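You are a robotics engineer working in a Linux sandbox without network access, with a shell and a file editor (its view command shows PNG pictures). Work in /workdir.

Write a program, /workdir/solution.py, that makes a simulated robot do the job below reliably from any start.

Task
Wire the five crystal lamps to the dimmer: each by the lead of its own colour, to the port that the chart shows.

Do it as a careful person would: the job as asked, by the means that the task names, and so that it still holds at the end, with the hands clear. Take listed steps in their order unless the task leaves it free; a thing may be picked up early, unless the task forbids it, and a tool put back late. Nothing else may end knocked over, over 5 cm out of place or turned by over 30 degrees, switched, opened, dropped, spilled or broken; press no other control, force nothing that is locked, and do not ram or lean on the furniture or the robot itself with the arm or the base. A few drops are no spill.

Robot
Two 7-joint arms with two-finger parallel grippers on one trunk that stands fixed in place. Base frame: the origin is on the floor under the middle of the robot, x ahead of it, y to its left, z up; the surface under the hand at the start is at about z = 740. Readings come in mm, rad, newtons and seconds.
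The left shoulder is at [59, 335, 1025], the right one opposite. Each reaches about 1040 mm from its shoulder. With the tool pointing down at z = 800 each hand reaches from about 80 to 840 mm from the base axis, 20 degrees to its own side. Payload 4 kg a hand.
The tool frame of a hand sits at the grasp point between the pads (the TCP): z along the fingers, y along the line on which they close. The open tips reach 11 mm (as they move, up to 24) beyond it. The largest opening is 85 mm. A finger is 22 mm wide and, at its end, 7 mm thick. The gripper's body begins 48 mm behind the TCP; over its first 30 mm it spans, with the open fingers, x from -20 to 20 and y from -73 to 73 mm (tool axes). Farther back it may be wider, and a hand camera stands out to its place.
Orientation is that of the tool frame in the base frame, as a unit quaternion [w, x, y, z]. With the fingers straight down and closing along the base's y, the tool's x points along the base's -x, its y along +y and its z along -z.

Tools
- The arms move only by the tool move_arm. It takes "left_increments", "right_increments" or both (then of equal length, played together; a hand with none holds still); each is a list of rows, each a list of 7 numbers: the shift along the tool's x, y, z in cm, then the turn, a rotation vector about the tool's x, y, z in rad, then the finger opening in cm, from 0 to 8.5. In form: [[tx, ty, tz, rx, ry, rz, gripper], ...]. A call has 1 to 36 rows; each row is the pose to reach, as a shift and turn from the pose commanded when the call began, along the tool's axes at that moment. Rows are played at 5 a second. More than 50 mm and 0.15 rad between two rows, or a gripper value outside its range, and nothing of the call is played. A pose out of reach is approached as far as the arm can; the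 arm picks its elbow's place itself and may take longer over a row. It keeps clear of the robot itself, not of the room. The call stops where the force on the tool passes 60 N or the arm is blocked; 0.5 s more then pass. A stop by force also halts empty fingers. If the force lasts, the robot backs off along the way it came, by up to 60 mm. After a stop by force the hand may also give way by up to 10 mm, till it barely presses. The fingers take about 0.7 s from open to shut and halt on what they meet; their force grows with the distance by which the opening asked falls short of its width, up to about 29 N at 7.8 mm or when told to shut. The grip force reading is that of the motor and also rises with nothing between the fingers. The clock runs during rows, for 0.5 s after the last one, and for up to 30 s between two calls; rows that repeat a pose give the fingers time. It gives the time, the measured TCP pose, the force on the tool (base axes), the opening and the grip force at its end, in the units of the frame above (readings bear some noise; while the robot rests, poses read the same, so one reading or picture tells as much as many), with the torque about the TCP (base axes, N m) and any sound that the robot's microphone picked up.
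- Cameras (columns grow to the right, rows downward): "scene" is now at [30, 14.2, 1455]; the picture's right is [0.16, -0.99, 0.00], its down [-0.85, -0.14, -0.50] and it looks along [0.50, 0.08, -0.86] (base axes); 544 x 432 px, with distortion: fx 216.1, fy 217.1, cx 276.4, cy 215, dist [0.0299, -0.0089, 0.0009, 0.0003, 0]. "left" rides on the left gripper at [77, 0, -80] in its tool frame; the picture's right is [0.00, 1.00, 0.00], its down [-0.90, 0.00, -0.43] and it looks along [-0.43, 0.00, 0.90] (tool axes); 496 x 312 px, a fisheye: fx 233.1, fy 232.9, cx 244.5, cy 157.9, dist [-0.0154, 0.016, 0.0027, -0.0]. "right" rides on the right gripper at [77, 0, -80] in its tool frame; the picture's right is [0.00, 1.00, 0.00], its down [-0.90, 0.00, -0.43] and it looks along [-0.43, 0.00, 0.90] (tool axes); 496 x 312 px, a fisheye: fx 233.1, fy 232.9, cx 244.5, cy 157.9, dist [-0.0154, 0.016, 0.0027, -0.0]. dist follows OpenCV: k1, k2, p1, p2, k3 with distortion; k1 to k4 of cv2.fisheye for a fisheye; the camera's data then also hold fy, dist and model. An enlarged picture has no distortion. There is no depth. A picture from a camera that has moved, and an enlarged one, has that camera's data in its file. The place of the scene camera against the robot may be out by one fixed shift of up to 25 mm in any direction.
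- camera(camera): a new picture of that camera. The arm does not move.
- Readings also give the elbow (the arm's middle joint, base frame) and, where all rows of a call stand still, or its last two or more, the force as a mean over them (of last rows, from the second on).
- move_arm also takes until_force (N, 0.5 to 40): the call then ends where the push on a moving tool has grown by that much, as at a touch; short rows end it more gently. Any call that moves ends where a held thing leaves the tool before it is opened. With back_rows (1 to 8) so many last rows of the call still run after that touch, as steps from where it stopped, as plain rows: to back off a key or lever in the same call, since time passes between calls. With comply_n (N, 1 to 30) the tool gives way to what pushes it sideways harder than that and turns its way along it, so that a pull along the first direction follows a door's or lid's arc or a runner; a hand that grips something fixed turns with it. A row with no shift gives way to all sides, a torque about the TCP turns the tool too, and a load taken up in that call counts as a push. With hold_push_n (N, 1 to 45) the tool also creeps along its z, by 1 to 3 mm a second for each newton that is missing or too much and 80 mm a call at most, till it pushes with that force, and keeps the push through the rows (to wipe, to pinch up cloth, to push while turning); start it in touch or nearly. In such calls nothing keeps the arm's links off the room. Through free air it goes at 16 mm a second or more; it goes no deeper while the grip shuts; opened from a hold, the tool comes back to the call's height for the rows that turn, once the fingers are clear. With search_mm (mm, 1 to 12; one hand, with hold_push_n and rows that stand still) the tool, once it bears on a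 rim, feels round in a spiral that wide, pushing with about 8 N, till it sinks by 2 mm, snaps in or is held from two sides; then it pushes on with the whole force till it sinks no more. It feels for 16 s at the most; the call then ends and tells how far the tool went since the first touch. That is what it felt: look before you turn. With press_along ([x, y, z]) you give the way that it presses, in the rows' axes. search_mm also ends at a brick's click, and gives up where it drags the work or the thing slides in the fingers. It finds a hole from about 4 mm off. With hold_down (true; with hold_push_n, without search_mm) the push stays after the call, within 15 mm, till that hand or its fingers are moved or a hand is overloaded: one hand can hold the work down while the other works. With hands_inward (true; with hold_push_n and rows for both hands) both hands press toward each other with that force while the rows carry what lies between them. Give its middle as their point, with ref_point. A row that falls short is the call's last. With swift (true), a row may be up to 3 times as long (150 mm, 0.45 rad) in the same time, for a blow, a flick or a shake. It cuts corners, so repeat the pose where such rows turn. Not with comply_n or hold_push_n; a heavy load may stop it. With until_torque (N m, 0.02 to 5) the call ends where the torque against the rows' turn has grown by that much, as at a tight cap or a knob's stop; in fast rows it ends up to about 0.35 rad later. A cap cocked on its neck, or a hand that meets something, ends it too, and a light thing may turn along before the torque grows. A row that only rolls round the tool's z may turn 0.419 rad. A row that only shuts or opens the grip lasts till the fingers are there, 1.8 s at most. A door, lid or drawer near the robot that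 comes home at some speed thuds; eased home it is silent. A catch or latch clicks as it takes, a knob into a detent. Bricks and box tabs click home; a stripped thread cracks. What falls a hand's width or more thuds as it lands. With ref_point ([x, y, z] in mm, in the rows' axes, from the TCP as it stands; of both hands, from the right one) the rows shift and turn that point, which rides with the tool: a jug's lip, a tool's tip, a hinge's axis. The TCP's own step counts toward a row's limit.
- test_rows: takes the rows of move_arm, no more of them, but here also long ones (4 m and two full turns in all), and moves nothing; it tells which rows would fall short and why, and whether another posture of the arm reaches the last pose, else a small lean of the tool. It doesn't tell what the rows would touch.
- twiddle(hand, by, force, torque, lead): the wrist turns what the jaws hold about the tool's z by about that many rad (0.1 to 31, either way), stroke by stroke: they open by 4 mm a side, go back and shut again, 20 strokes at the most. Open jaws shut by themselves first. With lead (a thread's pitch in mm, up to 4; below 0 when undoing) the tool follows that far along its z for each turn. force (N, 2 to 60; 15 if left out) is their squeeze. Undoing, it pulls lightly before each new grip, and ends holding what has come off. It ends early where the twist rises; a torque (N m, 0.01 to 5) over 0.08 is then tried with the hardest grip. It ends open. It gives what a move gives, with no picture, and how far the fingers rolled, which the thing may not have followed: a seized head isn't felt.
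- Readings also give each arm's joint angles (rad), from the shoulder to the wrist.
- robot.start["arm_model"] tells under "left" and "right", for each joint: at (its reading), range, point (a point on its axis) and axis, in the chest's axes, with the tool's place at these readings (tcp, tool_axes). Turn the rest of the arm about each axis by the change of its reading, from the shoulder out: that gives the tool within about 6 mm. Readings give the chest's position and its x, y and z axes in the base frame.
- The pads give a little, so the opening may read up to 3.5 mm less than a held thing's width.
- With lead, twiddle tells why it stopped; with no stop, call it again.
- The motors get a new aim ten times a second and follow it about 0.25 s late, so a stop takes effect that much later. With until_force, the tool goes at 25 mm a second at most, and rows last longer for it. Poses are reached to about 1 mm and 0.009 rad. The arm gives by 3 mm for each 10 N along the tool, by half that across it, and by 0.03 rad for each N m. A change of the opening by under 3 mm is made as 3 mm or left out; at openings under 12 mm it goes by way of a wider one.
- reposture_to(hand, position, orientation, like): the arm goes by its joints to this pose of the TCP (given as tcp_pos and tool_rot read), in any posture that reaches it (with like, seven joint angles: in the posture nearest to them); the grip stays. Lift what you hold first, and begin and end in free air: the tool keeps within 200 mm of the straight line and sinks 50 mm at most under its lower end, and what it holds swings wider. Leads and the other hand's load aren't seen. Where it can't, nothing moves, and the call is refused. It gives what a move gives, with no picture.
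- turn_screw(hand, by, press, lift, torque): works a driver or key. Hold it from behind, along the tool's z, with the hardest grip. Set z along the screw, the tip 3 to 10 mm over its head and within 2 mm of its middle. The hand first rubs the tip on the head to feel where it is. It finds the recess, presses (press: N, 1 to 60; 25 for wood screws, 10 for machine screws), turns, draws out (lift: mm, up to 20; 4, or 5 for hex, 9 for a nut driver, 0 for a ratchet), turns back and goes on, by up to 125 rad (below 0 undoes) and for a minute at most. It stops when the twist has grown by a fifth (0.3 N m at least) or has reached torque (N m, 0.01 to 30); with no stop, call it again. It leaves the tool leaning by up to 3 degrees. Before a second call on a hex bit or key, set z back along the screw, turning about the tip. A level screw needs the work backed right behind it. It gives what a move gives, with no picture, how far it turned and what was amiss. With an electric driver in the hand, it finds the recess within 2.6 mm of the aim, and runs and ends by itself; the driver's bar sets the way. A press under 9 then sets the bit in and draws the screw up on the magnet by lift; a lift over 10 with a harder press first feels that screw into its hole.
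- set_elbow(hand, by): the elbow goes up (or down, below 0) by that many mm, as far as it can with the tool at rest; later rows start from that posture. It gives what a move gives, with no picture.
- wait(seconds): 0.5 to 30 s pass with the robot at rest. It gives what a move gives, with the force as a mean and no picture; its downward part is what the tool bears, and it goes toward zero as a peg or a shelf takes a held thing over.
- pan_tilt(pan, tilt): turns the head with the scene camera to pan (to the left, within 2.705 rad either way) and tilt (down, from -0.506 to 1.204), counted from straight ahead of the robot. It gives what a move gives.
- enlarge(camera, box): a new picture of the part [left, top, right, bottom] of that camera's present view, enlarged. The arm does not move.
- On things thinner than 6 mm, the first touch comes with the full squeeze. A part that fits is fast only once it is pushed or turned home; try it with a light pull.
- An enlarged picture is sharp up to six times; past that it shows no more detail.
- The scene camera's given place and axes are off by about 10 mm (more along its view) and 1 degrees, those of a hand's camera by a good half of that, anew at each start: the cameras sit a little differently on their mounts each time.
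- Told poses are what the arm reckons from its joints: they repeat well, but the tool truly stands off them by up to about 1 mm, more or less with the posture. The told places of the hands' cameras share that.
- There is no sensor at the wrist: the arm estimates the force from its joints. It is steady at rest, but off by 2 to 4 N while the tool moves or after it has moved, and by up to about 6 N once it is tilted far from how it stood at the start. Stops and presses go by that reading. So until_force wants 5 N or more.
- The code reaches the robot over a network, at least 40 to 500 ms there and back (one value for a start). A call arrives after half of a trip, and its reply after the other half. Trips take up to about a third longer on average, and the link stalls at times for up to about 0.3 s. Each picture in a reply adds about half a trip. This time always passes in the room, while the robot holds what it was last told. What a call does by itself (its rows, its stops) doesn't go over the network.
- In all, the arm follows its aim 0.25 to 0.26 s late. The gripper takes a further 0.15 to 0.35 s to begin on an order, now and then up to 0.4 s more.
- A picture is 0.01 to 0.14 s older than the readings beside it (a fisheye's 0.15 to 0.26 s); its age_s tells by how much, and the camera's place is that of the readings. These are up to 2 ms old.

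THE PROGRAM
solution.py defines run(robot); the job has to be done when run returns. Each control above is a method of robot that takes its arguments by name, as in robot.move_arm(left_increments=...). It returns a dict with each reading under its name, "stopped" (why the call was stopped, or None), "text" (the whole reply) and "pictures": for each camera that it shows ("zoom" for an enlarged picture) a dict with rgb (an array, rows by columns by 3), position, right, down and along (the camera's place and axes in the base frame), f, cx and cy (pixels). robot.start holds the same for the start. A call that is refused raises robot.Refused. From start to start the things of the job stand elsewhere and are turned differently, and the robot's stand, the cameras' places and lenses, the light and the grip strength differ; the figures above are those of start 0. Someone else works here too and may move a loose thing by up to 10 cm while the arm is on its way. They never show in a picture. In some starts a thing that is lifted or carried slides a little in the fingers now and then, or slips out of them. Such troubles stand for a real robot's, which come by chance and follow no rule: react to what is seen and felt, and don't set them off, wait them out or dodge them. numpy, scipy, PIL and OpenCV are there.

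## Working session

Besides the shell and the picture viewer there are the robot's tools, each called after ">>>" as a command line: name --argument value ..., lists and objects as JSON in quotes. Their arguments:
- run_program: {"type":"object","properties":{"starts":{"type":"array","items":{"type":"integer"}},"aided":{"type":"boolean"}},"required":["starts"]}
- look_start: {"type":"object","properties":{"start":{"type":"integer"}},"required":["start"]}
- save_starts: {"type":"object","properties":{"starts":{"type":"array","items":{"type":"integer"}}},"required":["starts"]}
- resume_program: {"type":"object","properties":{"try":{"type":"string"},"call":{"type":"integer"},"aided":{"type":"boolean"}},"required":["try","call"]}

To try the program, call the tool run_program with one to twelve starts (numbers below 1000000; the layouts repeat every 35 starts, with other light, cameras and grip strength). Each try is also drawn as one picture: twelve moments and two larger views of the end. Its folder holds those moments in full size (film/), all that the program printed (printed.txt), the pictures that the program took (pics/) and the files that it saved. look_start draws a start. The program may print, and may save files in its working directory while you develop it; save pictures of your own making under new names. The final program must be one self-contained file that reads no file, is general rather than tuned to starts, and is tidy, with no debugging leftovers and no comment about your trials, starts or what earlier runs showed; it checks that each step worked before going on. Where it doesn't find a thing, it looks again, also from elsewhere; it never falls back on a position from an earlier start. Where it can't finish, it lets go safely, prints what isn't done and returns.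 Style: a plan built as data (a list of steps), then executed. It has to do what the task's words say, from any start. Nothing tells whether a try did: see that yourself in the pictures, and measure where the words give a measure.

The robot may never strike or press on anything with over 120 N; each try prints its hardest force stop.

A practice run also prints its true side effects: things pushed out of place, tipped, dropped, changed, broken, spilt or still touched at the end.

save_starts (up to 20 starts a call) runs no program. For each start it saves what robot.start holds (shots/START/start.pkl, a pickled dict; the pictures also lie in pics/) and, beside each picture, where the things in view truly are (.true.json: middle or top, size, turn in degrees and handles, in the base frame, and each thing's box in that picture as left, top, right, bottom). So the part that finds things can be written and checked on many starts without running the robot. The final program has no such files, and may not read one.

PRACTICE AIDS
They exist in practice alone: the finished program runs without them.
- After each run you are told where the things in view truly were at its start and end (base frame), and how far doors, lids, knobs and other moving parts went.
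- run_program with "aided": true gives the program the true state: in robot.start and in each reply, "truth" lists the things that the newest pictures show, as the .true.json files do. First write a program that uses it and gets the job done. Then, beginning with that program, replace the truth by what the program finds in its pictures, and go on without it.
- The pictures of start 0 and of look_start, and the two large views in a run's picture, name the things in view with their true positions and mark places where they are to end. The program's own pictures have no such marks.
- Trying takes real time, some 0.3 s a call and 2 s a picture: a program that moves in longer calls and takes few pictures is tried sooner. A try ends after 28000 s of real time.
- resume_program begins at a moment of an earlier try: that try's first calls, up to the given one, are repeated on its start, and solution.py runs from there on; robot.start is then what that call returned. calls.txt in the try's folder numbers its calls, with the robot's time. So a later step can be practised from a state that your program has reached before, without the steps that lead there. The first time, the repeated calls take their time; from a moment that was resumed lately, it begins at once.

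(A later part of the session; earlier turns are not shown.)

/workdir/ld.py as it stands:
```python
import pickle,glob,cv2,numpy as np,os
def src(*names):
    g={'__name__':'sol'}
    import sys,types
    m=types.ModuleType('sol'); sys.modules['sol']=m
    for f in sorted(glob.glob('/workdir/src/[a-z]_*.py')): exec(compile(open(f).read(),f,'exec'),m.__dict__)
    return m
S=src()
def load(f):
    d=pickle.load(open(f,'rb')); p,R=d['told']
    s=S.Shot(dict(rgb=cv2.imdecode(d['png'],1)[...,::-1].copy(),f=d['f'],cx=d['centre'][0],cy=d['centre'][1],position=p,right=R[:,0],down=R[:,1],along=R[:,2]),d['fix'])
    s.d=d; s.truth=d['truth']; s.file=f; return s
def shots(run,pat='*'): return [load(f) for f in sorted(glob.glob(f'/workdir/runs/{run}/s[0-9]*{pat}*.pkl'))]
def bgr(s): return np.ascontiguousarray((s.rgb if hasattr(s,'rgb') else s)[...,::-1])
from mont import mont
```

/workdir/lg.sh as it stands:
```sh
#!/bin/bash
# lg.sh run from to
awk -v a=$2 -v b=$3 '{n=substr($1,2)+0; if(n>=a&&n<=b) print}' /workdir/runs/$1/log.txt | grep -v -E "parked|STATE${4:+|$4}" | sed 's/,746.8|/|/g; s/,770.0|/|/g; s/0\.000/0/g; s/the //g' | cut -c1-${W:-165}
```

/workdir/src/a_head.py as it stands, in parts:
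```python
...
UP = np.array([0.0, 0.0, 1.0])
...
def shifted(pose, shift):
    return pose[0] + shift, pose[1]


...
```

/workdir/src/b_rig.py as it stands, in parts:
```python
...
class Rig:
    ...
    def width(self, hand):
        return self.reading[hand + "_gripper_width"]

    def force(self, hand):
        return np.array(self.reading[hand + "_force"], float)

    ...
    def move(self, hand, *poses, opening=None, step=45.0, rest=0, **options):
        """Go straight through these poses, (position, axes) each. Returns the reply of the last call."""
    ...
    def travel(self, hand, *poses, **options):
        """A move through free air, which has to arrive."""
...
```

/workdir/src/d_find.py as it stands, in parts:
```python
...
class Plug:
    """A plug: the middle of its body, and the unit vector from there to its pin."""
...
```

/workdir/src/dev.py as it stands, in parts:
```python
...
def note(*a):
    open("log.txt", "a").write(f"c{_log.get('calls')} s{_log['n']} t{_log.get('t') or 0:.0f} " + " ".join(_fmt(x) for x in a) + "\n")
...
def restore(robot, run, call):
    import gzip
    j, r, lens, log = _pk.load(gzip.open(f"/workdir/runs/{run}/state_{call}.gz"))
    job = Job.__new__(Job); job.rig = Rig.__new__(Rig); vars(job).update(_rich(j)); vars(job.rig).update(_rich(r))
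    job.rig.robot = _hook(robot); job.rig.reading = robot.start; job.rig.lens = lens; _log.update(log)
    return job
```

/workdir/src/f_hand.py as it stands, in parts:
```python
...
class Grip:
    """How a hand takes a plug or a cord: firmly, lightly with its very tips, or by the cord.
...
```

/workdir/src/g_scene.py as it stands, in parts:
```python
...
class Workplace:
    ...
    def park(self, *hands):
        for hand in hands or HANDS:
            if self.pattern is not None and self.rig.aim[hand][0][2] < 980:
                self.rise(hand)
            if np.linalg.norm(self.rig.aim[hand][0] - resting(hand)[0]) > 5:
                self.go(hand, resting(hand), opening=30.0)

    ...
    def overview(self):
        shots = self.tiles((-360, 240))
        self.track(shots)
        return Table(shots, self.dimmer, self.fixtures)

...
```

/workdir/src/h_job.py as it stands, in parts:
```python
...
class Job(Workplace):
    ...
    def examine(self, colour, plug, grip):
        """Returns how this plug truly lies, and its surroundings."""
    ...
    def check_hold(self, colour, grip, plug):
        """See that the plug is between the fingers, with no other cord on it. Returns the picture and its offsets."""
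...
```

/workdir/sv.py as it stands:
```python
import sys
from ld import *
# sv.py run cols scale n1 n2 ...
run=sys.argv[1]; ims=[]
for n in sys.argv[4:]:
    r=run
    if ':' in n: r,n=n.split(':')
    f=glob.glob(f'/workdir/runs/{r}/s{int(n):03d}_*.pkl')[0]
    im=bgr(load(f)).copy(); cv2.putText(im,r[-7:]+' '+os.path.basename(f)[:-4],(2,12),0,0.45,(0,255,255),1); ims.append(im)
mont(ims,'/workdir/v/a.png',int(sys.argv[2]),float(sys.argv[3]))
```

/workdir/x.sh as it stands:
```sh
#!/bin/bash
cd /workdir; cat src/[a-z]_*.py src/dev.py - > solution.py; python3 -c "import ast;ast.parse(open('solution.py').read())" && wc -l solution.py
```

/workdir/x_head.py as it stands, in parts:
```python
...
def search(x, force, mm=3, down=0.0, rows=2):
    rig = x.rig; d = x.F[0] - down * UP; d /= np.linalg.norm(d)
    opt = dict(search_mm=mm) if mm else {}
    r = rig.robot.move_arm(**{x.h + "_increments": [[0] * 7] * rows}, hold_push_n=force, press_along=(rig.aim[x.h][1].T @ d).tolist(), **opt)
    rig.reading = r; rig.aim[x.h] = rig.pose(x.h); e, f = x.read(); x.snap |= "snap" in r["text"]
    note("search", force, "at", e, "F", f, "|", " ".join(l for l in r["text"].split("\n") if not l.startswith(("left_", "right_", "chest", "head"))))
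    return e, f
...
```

>>> resume_program --try "036_start17" --call 278 --aided true

```text
start 17: the program ran to its end; ended at 499 s after 17 calls; force stops 0; side effects: white lead a is still touched; blue lead is still touched; picture: runs/038_start17/film.png
truly, at the start (base frame, mm): orange lead middle [399.0, 181.0, 743.0]; orange plug middle [542.0, 156.0, 747.0], turned -124.0 degrees; orange plug middle [478.0, 58.0, 747.0], turned -120.0 degrees; white lead middle [332.0, -232.0, 743.0]; white plug middle [458.0, -157.0, 747.0], turned -74.0 degrees; white plug middle [469.0, -263.0, 747.0], turned -83.0 degrees; purple lead middle [439.0, 23.0, 744.0]; purple plug middle [578.0, 34.0, 747.0], turned -105.0 degrees; purple plug middle [548.0, -79.0, 747.0], turned -105.0 degrees; blue lead middle [327.0, 195.0, 743.0]; blue plug middle [439.0, 288.0, 747.0], turned -74.0 degrees; blue plug middle [471.0, 179.0, 747.0], turned -76.0 degrees; green lead middle [424.0, -140.0, 743.0]; green plug middle [515.0, -26.0, 747.0], turned -62.0 degrees; green plug middle [569.0, -129.0, 747.0], turned -63.0 degrees; selenite lamp middle [679.0, 216.0, 840.0], turned -108.0 degrees
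truly, at the end (base frame, mm): orange lead middle [512.0, 208.0, 752.0]; orange plug middle [651.0, 343.0, 770.0], turned -87.0 degrees; orange plug middle [606.0, 64.0, 770.0], turned -90.0 degrees; white lead middle [397.0, -140.0, 758.0]; white plug middle [561.0, -80.0, 806.0], turned -90.0 degrees; white plug middle [474.0, -269.0, 747.0], turned -108.0 degrees; purple lead middle [480.0, -7.0, 753.0]; purple plug middle [605.0, 100.0, 769.0], turned -89.0 degrees; purple plug middle [600.0, -137.0, 770.0], turned -90.0 degrees; blue lead middle [546.0, -91.0, 791.0]; blue plug middle [606.0, 29.0, 769.0], turned -91.0 degrees; blue plug middle [607.0, -257.0, 770.0], turned -90.0 degrees; green lead middle [424.0, -140.0, 743.0]; green plug middle [515.0, -26.0, 747.0], turned -62.0 degrees; green plug middle [569.0, -129.0, 747.0], turned -63.0 degrees; amethyst lamp middle [681.0, -136.0, 827.0], turned -89.0 degrees
```

```bash
cd /workdir; cat runs/038_start17/log.txt; python3 sv.py 038_start17 4 0.65 76 78 80 84 77 79 81 85
```

```text
c266 s75 t461 at [422.1 -169.7 795.1] [0.50 0.70 -1.1]
c269 s77 t490 at [448.4 -151.5 802.0] [-1.2 -1.2 0.70]
c272 s79 t492 at [475.7 -133.5 808.9] [1.2 0.60 0.80]
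c275 s81 t494 at [502.0 -115.9 816.2] [0.40 0.10 2.0]
c278 s83 t496 at [528.9 -98.1 823.5] [0.70 -0.30 2.5]
c281 s85 t499 at [555.0 -80.5 830.0] [-0.90 0.80 1.0]
```

View /workdir/v/a.png

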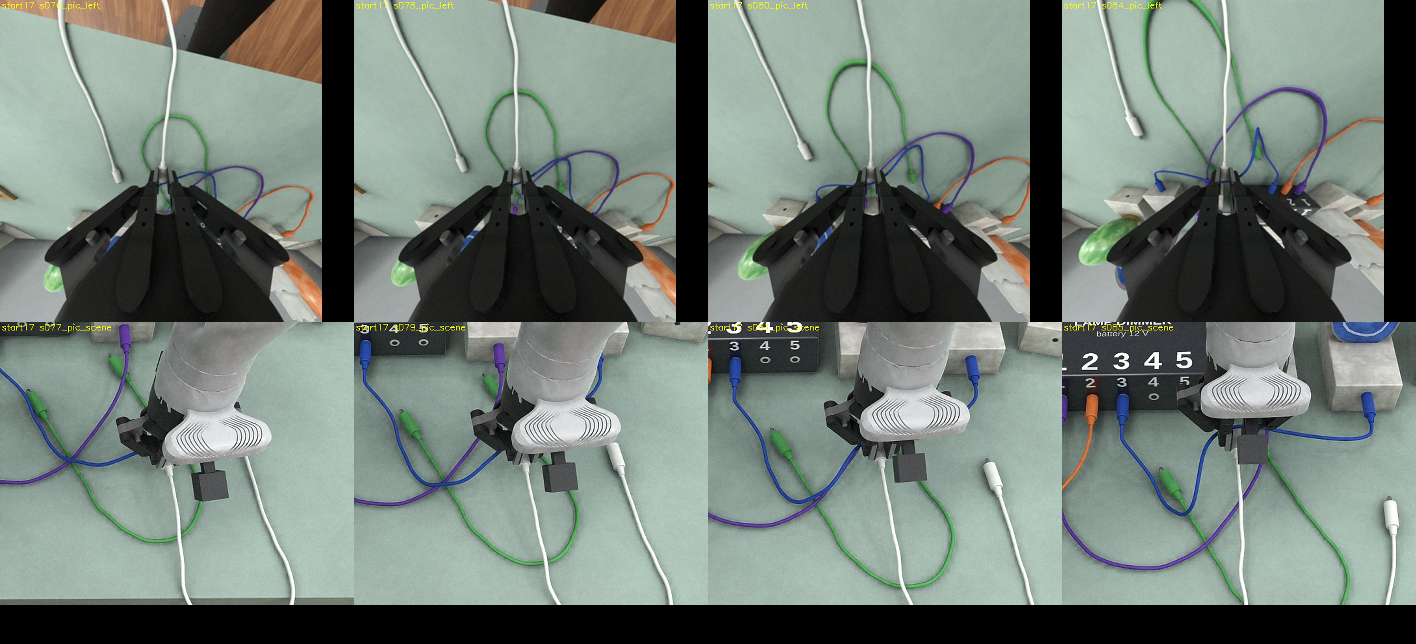

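```bash
cd /workdir; W=200 ./lg.sh 036_start16 367 500 | cut -c1-150; echo ...;  W=200 ./lg.sh 036_start16 610 700 | cut -c1-170
```

```text
c369 s106 t719   short left [3.7 0.60 -0.40] [0.10 -0.60 -0.10]  1430.1] left joints allow a turn about tool's z of: [1.396, -5.934] chest position: [
c373 s109 t720 loose purple [(627.3,-164.4|-60.0)]
c375 s110 t725 examine purple <r0.1,firm,y0.0> head (627.3,-164.4|-60.0) fine (625.3,-161.1|-60.9) 0.83 [T [6.1 0.84 0.20] 0.92 90]
c375 s110 t725   options [3.5 22.2 70]
c378 s110 t732   shut <r0.1,firm,y0.0> 13.7 [0.10 1.9 0.90] [-0.74 0.23 0.32]
c379 s111 t732   hold 13.7 0.001 0.80 6.9 [T [6.1 0.61 0.20] -0.08 90]
c381 s111 t741   sight purple lead in its lamp 90 28.0 -20.2 62.1
c382 s112 t741   hole 3 [-0.61 0.61 0] [9.2 8.1] [T [[amethyst lamp [805.0 -232.0 827.0] 9.0]]]
c385 s113 t747   hold 13.2 0 4.0 -5.7 [T [8.1 0.45 -0.36] 0.45 98]
c385 s113 t747   lined [] [0 1.6 0]
c386 s113 t748    to [-13.0 0 0.30] [-13.8 0.40 -0.64] [-1.9 -0.34 -1.8] 
c387 s113 t749    to [-8.0 0 0.30] [-11.4 -0.34 -2.2] [-6.3 -0.62 0.10] 
c388 s113 t753    to [-4.9 0 0.60] [-10.7 -1.3 -1.8] [-12.3 -2.5 1.8] 
c389 s113 t754    to [-13.0 0 3.0] [-15.0 1.2 3.4] [-4.2 0.10 2.7] 
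c390 s113 t755    to [-8.0 0 3.0] [-14.8 1.1 3.7] [-11.9 0.19 3.7] 
c391 s113 t759    to [-8.3 0 3.3] [-13.7 1.5 1.3] [-7.9 -0.69 -1.4] 
c392 s113 t760    to [-7.0 -0.35 0] [-13.4 1.5 0.86] [-11.3 -0.31 2.8] 
c393 s113 t760    to [-5.7 -0.50 -2.6] [-11.8 1.6 -1.6] [-11.4 0.015 3.1] 
c394 s113 t761    to [-4.4 -0.49 -5.0] [-10.7 1.5 -3.6] [-12.0 0.001 3.1] 
c395 s113 t762    to [-3.1 -0.49 -7.3] [-9.5 1.6 -6.7] [-11.1 0.17 3.5] 
c396 s113 t763    to [-1.8 -0.41 -9.4] [-7.9 1.3 -8.5] [-10.6 -0.10 2.8] 
c397 s113 t764    to [-0.47 -0.46 -11.6] [-6.6 1.4 -11.0] [-11.5 -0.48 3.0] 
c398 s113 t764    to [0.83 -0.70 -14.0] [-5.1 1.5 -12.5] [-10.3 0.26 4.4] 
c399 s113 t765    to [10.8 -0.70 -15.0] [6.1 1.3 -14.2] [-9.1 -0.11 3.7] 
c401 s113 t767    to [-1.1 2.2 -12.8] [-0.53 3.3 -12.1] [6.7 0.45 2.5] 
c402 s113 t768    to [-14.6 2.2 -12.8] [-14.5 2.4 -12.9] [7.5 0.75 1.5] 
c402 s113 t768   RESULT purple lead in its lamp right False depth -14.5 stuck False roll 0
c403 s113 t769    to [-23.0 0 0] [-23.0 0.91 -0.44] [6.3 -0.10 -0.40] 
c403 s113 t769   retake (663.3,-236.4|0.0)
c408 s113 t778   shut <r0.1,firm,y0.0> 13.7 [-1.2 0.10 2.9] [0.57 0.80 0.22]
c409 s114 t778   hold 13.7 0 -4.2 0.57 [T [-3.6 0.51 0.20] 0.77 90]
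c412 s114 t782   shut <r0.1,firm,y0.0> 13.7 [0.50 1.3 3.1] [0.08 1.4 0.32]
c413 s115 t782   hold 13.7 0 -2.4 -0 [T [-2.3 0.11 0.20] -0.23 90]
c415 s115 t789   sight purple lead in its lamp 90 28.0 -18.1 46.5
c416 s116 t789   hole 3 [8.8 -0.63 0] [8.1 8.1] [T [[amethyst lamp [813.0 -231.0 827.0] 9.0]]]
c419 s117 t795   hold 13.7 0 -3.2 -1.1 [T [-2.9 0.52 0.30] -0.39 92]
c419 s117 t795   lined [[-0.67 0.16 0]] [-0.70 2.0 -0.40]
c420 s117 t796    to [-13.0 0 0.30] [-12.5 1.7 -0.10] [-0.35 -1.1 0.10] 
c421 s117 t797    to [-8.0 0 0.30] [-7.5 1.2 -0.70] [1.1 0.042 -0.40] 
c422 s117 t798    to [-6.5 0 0.30] [-6.3 1.8 -0.50] [0.64 -0.50 -0.10] 
c423 s117 t798    to [-5.0 0 0.30] [-4.5 1.2 -0.10] [-0.23 -0.88 1.1] 
c424 s117 t799    to [-3.5 0 0.30] [-3.9 1.4 -0.40] [-3.8 -0.98 1.3] 
c425 s117 t800    to [-2.0 0 0.30] [-3.5 1.0 -0.70] [-6.7 -1.1 1.9] 
c426 s117 t801    to [-0.50 0 0.30] [-3.2 0.80 -0.60] [-8.2 -1.9 1.4] 
c427 s117 t805    to [3.3 0 0.60] [-0.57 1.6 -0.70] [-10.9 -0.37 1.6] 
c428 s117 t806    to [4.6 -0.18 -2.7] [-0.09 1.5 -0.30] [-14.1 0.20 6.0] 
c429 s117 t806    to [5.9 -0.08 -3.1] [2.2 1.7 -0.70] [-13.4 -0.71 7.3] 
c430 s117 t807    to [7.2 -0.44 -2.5] [2.4 1.7 -0.50] [-14.8 0.10 6.4] 
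c431 s117 t808    to [8.5 -0.39 -2.6] [4.2 1.6 -0.80] [-15.1 -0.88 6.4] 
c432 s117 t809    to [9.8 -0.82 -2.6] [5.3 1.5 -1.2] [-15.4 -0.52 5.6] 
c433 s117 t810    to [11.1 -1.1 -3.3] [6.5 1.6 -1.6] [-15.2 -0.86 6.1] 
c434 s117 t810    to [12.4 -1.5 -3.5] [7.7 1.6 -2.3] [-16.2 -0.012 5.9] 
c435 s117 t811    to [22.4 -1.5 -4.5] [18.0 0.99 -5.7] [-12.4 0.67 3.2] 
c437 s117 t813    to [11.5 1.1 -5.7] [16.0 2.0 -5.9] [9.7 -0.88 -2.9] 
c438 s117 t814    to [18.0 1.1 -5.7] [16.0 2.0 -5.7] [-4.4 -1.8 1.6] 
c438 s117 t814   RESULT purple lead in its lamp right False depth 16.0 stuck True roll 0
c441 s117 t818   shut <r0.1,firm,y0.0> 13.7 [0.40 2.3 0.30] [0.37 1.9 -0.20]
c442 s118 t818   hold 13.7 0.003 -9.8 -4.0 [T [-3.5 0.65 -4.0] -4.1 101]
c445 s118 t822   shut <r0.1,firm,y0.0> 13.7 [-0.70 -1.3 0.50] [0.22 0.31 -0.30]
c446 s119 t822   hold 13.7 0 -1.0 -5.2 [T [5.3 0.48 -4.0] -5.1 101]
c447 s119 t823    to [1.3 0 0] [0.22 -0 -0.30] [-2.3 0.23 0.50] 
c448 s119 t823    to [2.6 0.11 0.35] [0.32 -0.014 -0.20] [-7.8 -0.81 2.1] 
c449 s119 t824    to [3.9 -0.29 -0.57] [0.43 0.07 -0.10] [-10.1 -0.97 2.8] 
c450 s119 t825    to [5.2 -0.78 -2.5] [0.60 -0.16 0] [-12.6 -0.62 6.4] 
c451 s119 t826    to [6.5 -1.1 -2.5] [1.8 0.07 -0.60] [-14.2 -0.30 6.1] 
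c452 s119 t826    to [7.8 -1.2 -2.8] [2.0 0.16 -0.60] [-17.3 -0.66 8.0] 
c453 s119 t827    to [9.1 -1.6 -1.8] [4.1 0.76 -1.5] [-13.4 -0.21 4.2] 
c454 s119 t828    to [10.4 -1.7 -3.4] [4.9 0.95 -1.7] [-15.8 0.030 6.5] 
c455 s119 t829    to [11.7 -1.7 -3.4] [6.5 1.0 -1.7] [-14.4 0.24 5.8] 
c456 s119 t830    to [13.0 -1.5 -3.9] [8.1 0.89 -2.1] [-14.1 0.20 6.0] 
c457 s119 t830    to [14.3 -1.4 -4.2] [8.1 0.89 -2.1] [-16.1 -0.027 6.6] 
c458 s119 t831    to [15.6 -1.4 -4.2] [11.5 1.5 -2.1] [-12.9 0.64 6.1] 
c459 s119 t832    to [27.6 -1.4 -5.1] [23.2 1.9 -2.4] [-14.0 2.0 7.1] 
c460 s119 t833   AGAIN purple lead in its lamp False 23.2
c463 s119 t837   shut <r0.1,firm,y0.0> 13.7 [0.60 2.8 -0.80] [1.2 2.0 -0.50]
c464 s120 t837   hold 13.7 0 -3.4 -5.2 [T [2.6 0.61 -4.0] -4.1 101]
c467 s120 t841   shut <r0.1,firm,y0.0> 13.7 [-0.50 -1.4 -1.3] [0.71 0.25 -0.10]
c468 s121 t841   hold 13.7 0 -0.80 -4.6 [T [6.0 0.35 -4.0] -5.1 101]
c469 s121 t842    to [1.3 0 0] [0.71 -0 0] [-2.5 -0.14 0.80] 
c470 s121 t843    to [2.6 -0.07 0.56] [0.81 -0.014 0] [-5.5 -0.73 1.7] 
c471 s121 t843    to [3.9 -0.44 0.83] [0.91 -0.028 0.20] [-8.3 0.28 1.7] 
c472 s121 t844    to [5.2 -0.30 -0.72] [1.2 -0.07 0.30] [-13.1 -0.55 5.0] 
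c473 s121 t845    to [6.5 -0.57 -1.8] [1.4 -0.30 0.40] [-15.7 -0.79 6.0] 
c474 s121 t846    to [7.8 -0.97 -2.1] [4.9 1.2 0.40] [-10.6 1.2 6.0] 
c475 s121 t847    to [9.1 -0.36 -2.1] [5.0 1.1 0.40] [-13.0 1.1 5.9] 
c476 s121 t847    to [10.4 0.22 -2.5] [8.3 2.0 0] [-11.4 0.82 6.7] 
c477 s121 t848    to [11.7 0.63 -2.4] [8.3 2.0 0] [-13.4 0.10 7.0] 
c478 s121 t849    to [13.0 0.68 -2.0] [8.4 1.9 0] [-15.2 0.16 7.6] 
c479 s121 t850    to [14.3 0.76 -1.3] [10.0 2.5 -0.40] [-14.5 0.06 5.9] 
c480 s121 t850    to [28.3 0.76 -2.2] [18.2 4.7 -2.4] [-25.5 0.41 7.9] 
c481 s121 t852   AGAIN purple lead in its lamp False 18.3
c484 s121 t855   shut <r0.1,firm,y0.0> 13.7 [-2.2 3.7 0.60] [0.78 4.7 -0.50]
c485 s122 t855   hold 13.7 0 -7.6 -5.2 [T [-4.7 -0.34 -3.0] -1.1 97]
c488 s122 t859   shut <r0.1,firm,y0.0> 13.7 [-0.40 -1.1 -0.40] [0.40 0.029 0]
c489 s123 t859   hold 13.7 0 -1.4 -2.9 [T [3.1 0.62 -3.0] -2.1 97]
c490 s123 t860    to [1.3 0 0] [0.40 0 0.10] [-2.5 0.25 0.50] 
c491 s123 t861    to [2.6 0.13 0.35] [0.61 0.07 0.20] [-8.2 -0.34 2.0] 
c492 s123 t862    to [3.9 -0.042 -0.92] [0.76 0.35 0.60] [-11.2 -0.52 4.5] 
c493 s123 t862    to [5.2 -0.30 -2.3] [1.1 0.31 0.60] [-14.3 -0.38 7.5] 
c494 s123 t863    to [6.5 -0.49 -1.6] [1.2 0.18 0.60] [-15.2 0.26 6.5] 
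c495 s123 t864    to [7.8 -0.37 -1.6] [2.0 0.28 -0.10] [-17.1 -0.99 6.1] 
c496 s123 t865    to [9.1 -0.86 -1.9] [2.7 0.18 -1.2] [-18.6 -0.37 5.5] 
c497 s123 t865    to [10.4 -1.0 -2.6] [3.3 0.30 -2.1] [-19.6 0.07 5.0] 
c498 s123 t866    to [11.7 -1.0 -3.6] [4.4 0.028 -3.7] [-21.2 -0.41 5.0] 
c499 s123 t867    to [13.0 -1.2 -4.7] [5.3 0.31 -5.5] [-19.9 -0.79 5.1] 
c500 s123 t868    to [14.3 -1.6 -5.7] [5.6 0.27 -6.3] [-22.3 -0.75 5.8] 
...
c613 s154 t1119 MOVED? purple (788.8,-235.9|8.1) None
c615 s154 t1127 STEP inspect connections right hand was stopped: stopped in row 2 (right hand): force on tool changed by as much as was asked; commanded pose now lies on 
c620 s157 t1140 MOVED? purple (788.8,-235.9|8.1) None
c625 s157 t1152   shut <r0.1,firm,y0.0> 0 [-0.10 1.2 -0.60] [1.6 -0.20 -0.68]
c627 s157 t1154 STEP inspect connections purple lead was not gripped cleanly
c632 s160 t1166 UNDONE purple lead in its lamp
c635 s163 t1166 loose purple [(744.7,-204.9|0.0)]
c637 s164 t1171 examine purple <r0.34,firm,y0.4> head (744.7,-204.9|0.0) fine (742.5,-204.7|5.5) 0.93 [T [1.5 -0.43 0.20] 0.54 90]
c637 s164 t1171   options [0 14.0 70]
c640 s164 t1178   shut <r0.26,firm,y0.4> 13.7 [-1.1 1.3 1.1] [1.9 0.046 0.07]
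c641 s165 t1178   hold 13.7 0 -2.0 4.0 [T [-1.0 -0.95 0.20] 0.62 89]
c642 s165 t1181   spot (662.7,-284.9|0.0)
c650 s168 t1204 loose purple [(658.7,-278.9|-30.0)]
c652 s169 t1207 examine purple <r0.1,firm,y0.0> head (658.7,-278.9|-30.0) fine (655.4,-277.3|-28.1) 0.93 [T [1.3 1.00 0.20] 0.09 90]
c652 s169 t1207   options [0 14.0 70]
c655 s169 t1214   shut <r0.1,firm,y0.0> 13.7 [-0.10 1.7 3.9] [1.3 2.0 0.32]
c656 s170 t1214   hold 13.7 0 -0 0.57 [T [1.2 1.3 0.20] 0.09 90]
c658 s170 t1223   sight purple lead in its lamp 90 28.0 -18.1 46.5
c659 s171 t1223   hole 3 [1.6 11.6 0] [8.1 3.0] [T [[amethyst lamp [854.0 -220.0 827.0] 4.0]]]
c662 s172 t1228   hold 13.7 0 -0.80 0.57 [T [-0.62 0.69 0.10] 0.25 90]
c662 s172 t1228   lined [[-0.74 -0.32 0]] [-1.1 1.1 0.60]
c663 s172 t1229    to [-13.0 0 0.30] [-11.5 -0.17 -0.50] [0.91 0.25 -1.2] 
c664 s172 t1230    to [-8.0 0 0.30] [-7.1 -0.003 -1.1] [-2.5 -1.1 1.1] 
c665 s172 t1231    to [-6.5 0 0.30] [-6.4 0.16 -0.80] [-4.5 -0.66 1.1] 
c666 s172 t1232    to [-5.0 0 0.30] [-5.7 0.22 -0.70] [-7.4 -1.0 2.5] 
c667 s172 t1233    to [-3.5 0 0.30] [-5.5 0.31 -0.50] [-10.1 -1.3 2.1] 
c668 s172 t1233    to [-2.0 0 0.30] [-5.5 0.31 -0.50] [-13.2 -1.5 3.8] 
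c669 s172 t1237    to [1.0 0 0.60] [-2.6 0.46 -0.10] [-16.0 -2.2 4.3] 
c670 s172 t1238    to [2.3 -1.1 -1.2] [-2.3 0.45 0.20] [-16.2 -1.5 4.7] 
c671 s172 t1239    to [3.6 -1.8 -2.5] [-1.8 0.42 0.10] [-21.1 -0.81 8.1] 
c672 s172 t1240    to [4.9 -2.2 -1.4] [1.2 0.26 0] [-17.1 0.09 6.5] SNAP
c673 s172 t1241   RESULT purple lead in its lamp right True depth 1.3 stuck True roll 0
c679 s175 t1255 END []
```

```bash
cd /workdir; cat > t14.py <<'E'
import re,glob,sys
for run in sys.argv[1:]:
  for f in sorted(glob.glob(f'runs/{run}_*/log.txt')):
    L=[l for l in open(f) if '   to ' not in l]
    seq=[];pre=''
    for i,l in enumerate(L):
        if ' hold ' in l and ' shut ' in L[i-1] and 'firm' in L[i-1]:
            m=re.search(r'hold (\S+) (\S+) (\S+) (\S+) \[T \[(\S+) (\S+) (\S+)\] (\S+) (\S+)\]',l)
            if not seq: pre=L[i-2].split()[3]; c=l.split()[:2]
            seq.append((m.group(3),m.group(5),m.group(4),m.group(9)) if m else None)
        elif ' shut ' not in l:
            if len(seq)>1 : print(f[5:-8],*c,pre,' -> '.join(f"{s[0]}(T{s[1]} p{s[2]}/{s[3]})" if s else '?' for s in seq), '|', ' '.join(l.split()[3:6])[:30])
            seq=[]
E
python3 t14.py 034 035 036; grep -h HELD runs/03[456]*/log.txt | sed 's/.*\] \[//; s/\]//' | awk '{print int($3)}' | sort -n | uniq -c | tr '\n' ';'
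```

```text
034_start4 c465 s128 RESULT 4.8(T2.0 p-1.1/87) -> -0.60(T-2.8 p-1.7/88) | AGAIN the white
034_start7 c334 s96 retake -7.6(T-8.4 p6.3/79) -> -1.2(T-4.8 p7.4/77) | sight the white
034_start7 c375 s100 retake -6.4(T-7.1 p0.57/90) -> -0.60(T-0.71 p-0.57/90) | sight the white
034_start7 c563 s146 retake -8.0(T-7.9 p0.57/90) -> 7.4(T-18.1 p8.6/90) | TROUBLE the blue
034_start8 c269 s83 retake 5.0(T3.0 p-0.57/90) -> 1.8(T-0.042 p-0.57/90) | sight the green
035_start0 c407 s113 retake -8.8(T-9.4 p2.9/89) -> 11.6(T-21.1 p-6.9/90) | TROUBLE the blue
035_start10 c239 s72 retake -3.2(T-1.8 p4.6/85) -> -0.000(T0.66 p4.6/84) | sight the white
035_start10 c426 s117 retake 6.4(T5.0 p1.1/89) -> 7.2(T6.1 p1.7/88) | sight the blue
035_start2 c352 s102 retake -4.6(T-4.0 p8.0/82) -> 12.0(T-18.5 p1.1/85) | TROUBLE the green
035_start2 c476 s134 options -4.4(T0.050 p-6.9/90) -> 2.8(T2.3 p0.57/90) | spot (549.3,0.6,746.8|0.0)
035_start3 c254 s77 retake 11.6(T11.0 p-0.000/90) -> 11.2(T13.4 p-3.4/90) | sight the blue
035_start3 c286 s82 RESULT 7.8(T10.5 p-2.3/99) -> 1.00(T2.7 p-1.1/98) | AGAIN the blue
035_start3 c321 s85 AGAIN -4.6(T-3.6 p-0.000/92) -> 0.20(T1.0 p-0.000/92) | AGAIN the blue
035_start5 c304 s86 retake 4.6(T5.7 p-0.000/90) -> 2.6(T4.1 p0.57/90) | sight the green
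035_start6 c288 s86 options -2.8(T-0.43 p10.9/84) -> -0.60(T-0.67 p6.3/84) | sight the green
036_start11 c194 s66 retake 11.4(T12.2 p-4.0/90) -> 11.6(T12.8 p-4.6/90) | sight the green
036_start11 c225 s70 retake 12.0(T14.0 p-6.9/90) -> 5.6(T4.0 p-0.000/90) | sight the green
036_start11 c261 s74 retake 5.2(T3.9 p0.57/90) -> 8.2(T6.7 p-0.000/90) | sight the green
036_start11 c554 s145 retake 3.6(T3.2 p6.3/84) -> -4.0(T-4.5 p6.3/85) | sight the blue
036_start11 c594 s149 retake -10.0(T-11.4 p6.3/84) -> 12.0(T-18.0 p4.6/85) | TROUBLE the blue
036_start11 c660 s161 retake 3.8(T2.6 p4.6/85) -> 8.4(T6.8 p4.6/85) | sight the blue
036_start11 c689 s165 RESULT 7.4(T8.0 p-2.3/95) -> -1.6(T0.23 p-3.4/96) | AGAIN the blue
036_start11 c708 s167 AGAIN -4.4(T-1.4 p-2.9/98) -> -0.20(T3.0 p-2.9/98) | AGAIN the blue
036_start11 c748 s173 holder -2.8(T-0.47 p-2.9/96) -> -0.40(T2.3 p-2.9/96) | AGAIN the blue
036_start11 c777 s178 HELD -3.6(T-0.71 p-2.9/97) -> -0.000(T2.9 p-2.3/97) | AGAIN the blue
036_start11 c807 s183 HELD -2.8(T-0.71 p-1.1/97) -> -1.0(T2.1 p-2.9/97) | AGAIN the blue
036_start12 c389 s111 retake -4.8(T-5.3 p7.4/82) -> -6.2(T-6.8 p8.0/82) | sight the white
036_start12 c431 s116 retake -8.0(T-8.4 p1.1/90) -> -12.0(T-15.4 p-0.000/90) | sight the white
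036_start14 c102 s42 retake -4.4(T-6.1 p3.4/87) -> 12.0(T-19.6 p1.7/88) | TROUBLE the green
036_start14 c230 s70 retake 5.2(T4.2 p-0.000/90) -> 6.6(T6.0 p-0.000/90) | sight the purple
036_start14 c338 s93 retake 5.8(T6.3 p-2.3/90) -> 7.4(T6.5 p-0.000/90) | sight the blue
036_start15 c102 s43 retake 4.4(T5.3 p-0.000/90) -> 4.8(T4.9 p-0.000/90) | sight the purple
036_start16 c409 s114 retake -4.2(T-3.6 p0.57/90) -> -2.4(T-2.3 p-0.000/90) | sight the purple
036_start16 c442 s118 RESULT -9.8(T-3.5 p-4.0/101) -> -1.0(T5.3 p-5.2/101) | AGAIN the purple
036_start16 c464 s120 AGAIN -3.4(T2.6 p-5.2/101) -> -0.80(T6.0 p-4.6/101) | AGAIN the purple
036_start16 c485 s122 AGAIN -7.6(T-4.7 p-5.2/97) -> -1.4(T3.1 p-2.9/97) | AGAIN the purple
036_start19 c345 s95 retake 8.4(T9.7 p1.7/90) -> 0.60(T2.3 p-0.57/90) | sight the white
      3 10;      9 11;     21 12;     24 13;     26 14;     15 15;      5 16;      2 17;
```

```bash
cd /workdir; ls runs/036_start16/*.gz | tr '\n' ' '; cat > /tmp/exp1.py <<'E'
def run(robot):
    job = restore(robot, "036_start16", 56)
    rig = job.rig
    table = job.overview()
    for colour, hand, squeeze in (("green", "right", 0.0), ("green", "left", 11.5), ("purple", "right", 12.0), ("orange", "left", 10.0)):
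        plugs = table.plugs(colour, []); plug = (min if hand == "right" else max)(plugs, key=lambda p: p.centre[1])
        grip = Grip(hand, 0.1, "light", 0.0, 4.5)
        plug, near = job.examine(colour, plug, grip)
        rig.travel(hand, shifted(grip.pose(plug), 40 * UP), opening=23.0)
        pose = grip.pose(plug)
        rig.move(hand, pose, step=8, rest=1)
        rig.move(hand, opening=squeeze, rest=2)
        note("shut", squeeze, rig.width(hand), rig.reading[hand + "_grasp_force"], rig.force(hand), rig.pose(hand)[0] - pose[0])
        for d in (2, 4, 6, 8, 10, 12, 14, 16):
            rig.move(hand, shifted(pose, -d * UP))
            note(" press", d, rig.pose(hand)[0] - pose[0], rig.force(hand), rig.width(hand))
            if rig.force(hand)[2] > 34: break
        low = rig.pose(hand)
        rig.move(hand, shifted(low, 1 * UP), opening=0.0)
        note(" eased", rig.pose(hand)[0] - pose[0], rig.force(hand), rig.width(hand), rig.reading[hand + "_grasp_force"])
        job.check_hold(colour, grip, plug)
        rig.move(hand, shifted(low, 30 * UP), rest=1)
        up = rig.pose(hand)[0] - low[0]; note(" up", up)
        job.check_hold(colour, grip, Plug(plug.centre + up, plug.axis))
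        rig.move(hand, shifted(low, 2 * UP)); rig.move(hand, opening=24.0)
        job.park(hand)
E
./x.sh < /tmp/exp1.py
```

```text
runs/036_start16/state_133.gz runs/036_start16/state_170.gz runs/036_start16/state_199.gz runs/036_start16/state_214.gz runs/036_start16/state_249.gz runs/036_start16/state_265.gz runs/036_start16/state_300.gz runs/036_start16/state_316.gz runs/036_start16/state_331.gz runs/036_start16/state_367.gz runs/036_start16/state_505.gz runs/036_start16/state_520.gz runs/036_start16/state_550.gz runs/036_start16/state_56.gz runs/036_start16/state_569.gz runs/036_start16/state_632.gz runs/036_start16/state_645.gz runs/036_start16/state_83.gz runs/036_start16/state_97.gz 1941 solution.py
```

>>> resume_program --try "036_start16" --call 56 --aided true

```text
start 16: the program ran to its end; ended at 196 s after 87 calls; force stops 0; side effects: none; picture: runs/039_start16/film.png
truly, at the start (base frame, mm): orange lead middle [450.0, 83.0, 743.0]; orange plug middle [574.0, 159.0, 747.0], turned -82.0 degrees; orange plug middle [590.0, 45.0, 747.0], turned -82.0 degrees; white lead middle [438.0, -374.0, 743.0]; white plug middle [578.0, -350.0, 747.0], turned -105.0 degrees; white plug middle [556.0, -461.0, 747.0], turned -104.0 degrees; purple lead middle [503.0, -256.0, 744.0]; purple plug middle [623.0, -171.0, 747.0], turned -77.0 degrees; purple plug middle [643.0, -287.0, 747.0], turned -78.0 degrees; blue lead middle [583.0, 269.0, 743.0]; blue plug middle [685.0, 373.0, 747.0], turned -68.0 degrees; blue plug middle [729.0, 265.0, 747.0], turned -68.0 degrees; green lead middle [469.0, -69.0, 743.0]; green plug middle [602.0, -9.0, 747.0], turned -89.0 degrees; green plug middle [603.0, -125.0, 747.0], turned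 -89.0 degrees; selenite lamp middle [784.0, 124.0, 840.0], turned -88.0 degrees
truly, at the end (base frame, mm): orange lead middle [450.0, 83.0, 743.0]; orange plug middle [574.0, 158.0, 747.0], turned -83.0 degrees; orange plug middle [590.0, 45.0, 747.0], turned -82.0 degrees; white lead middle [438.0, -374.0, 743.0]; white plug middle [578.0, -350.0, 747.0], turned -104.0 degrees; white plug middle [556.0, -461.0, 747.0], turned -104.0 degrees; purple lead middle [503.0, -257.0, 744.0]; purple plug middle [623.0, -171.0, 747.0], turned -77.0 degrees; purple plug middle [643.0, -287.0, 747.0], turned -78.0 degrees; blue lead middle [583.0, 269.0, 743.0]; blue plug middle [685.0, 373.0, 747.0], turned -68.0 degrees; blue plug middle [729.0, 265.0, 747.0], turned -68.0 degrees; green lead middle [470.0, -69.0, 743.0]; green plug middle [602.0, -10.0, 747.0], turned -89.0 degrees; green plug middle [604.0, -125.0, 747.0], turned -90.0 degrees; end ball middle [514.0, 500.0, 758.0], turned -90.0 degrees
```

```bash
cd /workdir; cat runs/039*/log.txt | cut -c1-150
```

```text
c61 s33 t70 examine green <r0.1,light,y0.0> head (604.7,-126.0,746.8|0.0) fine (602.5,-125.5,746.8|0.2) 0.92 [T [0.48 0.52 0.20] 0.75 90]
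c64 s33 t74 shut 0.000 13.7 30.7 [0.50 0.80 0.70] [-0.28 0.042 0.020]
c65 s33 t75  press 2 [-0.28 0.042 -0.08] [-0.40 0.20 4.0] 13.7
c66 s33 t76  press 4 [-0.18 0.042 -0.08] [-1.3 -0.30 7.3] 13.7
c67 s33 t76  press 6 [-0.08 0.14 -0.08] [-2.2 -0.90 10.6] 13.7
c68 s33 t77  press 8 [0.022 0.24 -0.08] [-3.0 -1.4 13.9] 13.7
c69 s33 t78  press 10 [0.22 0.34 -0.08] [-4.4 -2.1 17.4] 13.7
c70 s33 t79  press 12 [0.32 0.44 -0.08] [-3.3 -1.4 20.0] 13.7
c71 s33 t80  press 14 [0.52 1.2 -1.4] [-4.0 -0.90 20.7] 13.7
c72 s33 t80  press 16 [0.62 1.2 -1.5] [-5.3 -1.5 24.0] 13.2
c73 s33 t81  eased [0.32 1.0 -0.48] [0.20 0.90 -0.20] 13.2 30.9
c74 s34 t81   hold 13.2 0.000 2.4 -0.57 [T [1.5 1.5 1.2] -0.25 90]
c75 s34 t83  up [-0.20 0.000 30.5]
c76 s35 t83   hold 13.2 0.010 0.20 1.7 [T [1.7 1.5 -0.30] -0.25 90]
c82 s36 t101 examine green <l0.1,light,y0.0> head (604.7,-8.0,746.8|0.0) fine (601.8,-8.9,746.8|0.6) 0.92 [T [0.23 -0.15 0.20] 0.39 90]
c85 s36 t106 shut 11.5 13.7 18.2 [1.0 -0.50 1.2] [-0.62 -0.004 0.12]
c86 s36 t107  press 2 [-0.62 -0.004 0.12] [0.10 0.20 4.1] 13.7
c87 s36 t108  press 4 [-0.52 -0.10 0.12] [-1.0 1.0 7.3] 13.7
c88 s36 t108  press 6 [-0.52 -0.30 0.020] [-2.1 1.7 10.2] 13.7
c89 s36 t109  press 8 [-0.32 -0.50 -0.48] [-3.3 1.5 12.4] 13.7
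c90 s36 t110  press 10 [-0.024 -0.60 -0.88] [-3.6 0.90 13.9] 13.7
c91 s36 t111  press 12 [-0.024 -1.0 -1.9] [-3.5 2.9 17.3] 13.7
c92 s36 t112  press 14 [0.08 -1.2 -2.2] [-2.8 2.8 18.8] 13.7
c93 s36 t112  press 16 [0.28 -1.4 -2.9] [-4.0 2.9 20.9] 13.2
c94 s36 t114  eased [-0.42 -1.3 -2.5] [-0.80 0.80 0.90] 13.2 30.5
c95 s37 t114   hold 13.2 0.005 0.20 2.9 [T [-0.79 -2.1 1.2] 0.39 90]
c96 s37 t115  up [-0.50 0.000 29.9]
c97 s38 t115   hold 13.2 0.009 0.20 3.4 [T [0.71 -2.2 0.30] 0.39 90]
c103 s39 t134 examine purple <r0.1,light,y0.0> head (644.7,-286.0,746.8|15.0) fine (643.2,-286.7,746.8|11.8) 0.94 [T [-0.28 -0.26 0.20] 0.15 90]
c106 s39 t139 shut 12.0 13.2 18.8 [0.30 0.90 0.10] [-0.87 -0.24 0.42]
c107 s39 t140  press 2 [-0.87 -0.14 0.42] [-0.60 0.60 3.5] 13.2
c108 s39 t140  press 4 [-0.77 -0.14 0.42] [-2.1 0.10 6.9] 13.2
c109 s39 t141  press 6 [-0.67 -0.042 0.42] [-2.7 0.30 9.9] 13.2
c110 s39 t142  press 8 [-0.57 -0.042 0.42] [-3.6 -0.10 13.5] 13.2
c111 s39 t143  press 10 [-0.37 0.06 -0.58] [-4.4 0.30 15.8] 13.2
c112 s39 t144  press 12 [0.033 0.16 -1.1] [-6.1 -0.30 18.3] 13.2
c113 s39 t144  press 14 [0.43 -0.14 -2.9] [-6.3 0.40 18.4] 13.2
c114 s39 t145  press 16 [0.73 0.06 -3.4] [-6.3 1.3 20.5] 13.2
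c115 s39 t146  eased [0.43 -0.64 -3.0] [0.40 1.5 -0.20] 13.2 19.1
c116 s40 t146   hold 13.2 0.000 -0.40 -0.57 [T [-0.28 -0.26 0.20] 0.15 90]
c117 s40 t147  up [-0.50 0.000 29.9]
c118 s41 t147   hold 13.2 0.000 -0.80 0.57 [T [-0.77 -0.16 0.30] 0.15 90]
c124 s42 t166 examine orange <l0.1,light,y0.0> head (576.7,160.0,746.8|7.5) fine (573.4,159.1,746.8|7.9) 0.95 [T [0.55 -0.18 0.20] 0.09 90]
c127 s42 t171 shut 10.0 13.7 17.9 [-1.0 0.50 1.2] [0.07 -0.023 -0.28]
c128 s42 t172  press 2 [0.07 -0.023 -0.28] [-2.0 1.0 4.7] 13.7
c129 s42 t173  press 4 [0.17 -0.12 -0.28] [-3.3 1.5 8.6] 13.7
c130 s42 t174  press 6 [0.27 -0.22 -0.48] [-4.4 2.1 11.9] 13.7
c131 s42 t174  press 8 [0.47 -0.42 -1.4] [-2.9 2.0 12.4] 13.7
c132 s42 t175  press 10 [0.57 -0.82 -1.7] [-3.4 2.4 15.6] 13.7
c133 s42 t176  press 12 [0.67 -1.1 -2.1] [-4.2 1.6 17.3] 13.2
c134 s42 t177  press 14 [1.3 -0.92 -3.2] [-4.3 1.9 18.6] 13.2
c135 s42 t178  press 16 [1.5 -0.92 -3.7] [-5.5 2.4 22.4] 13.2
c136 s42 t179  eased [1.4 -0.92 -3.7] [-0.20 0.30 0.20] 13.2 31.4
c137 s43 t179   hold 13.2 0.000 1.00 2.3 [T [0.41 -1.2 0.20] 0.09 90]
c138 s43 t180  up [0.10 0.20 29.8]
c139 s44 t180   hold 13.2 0.000 1.2 2.3 [T [1.3 -1.5 -0.60] 0.09 90]
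```

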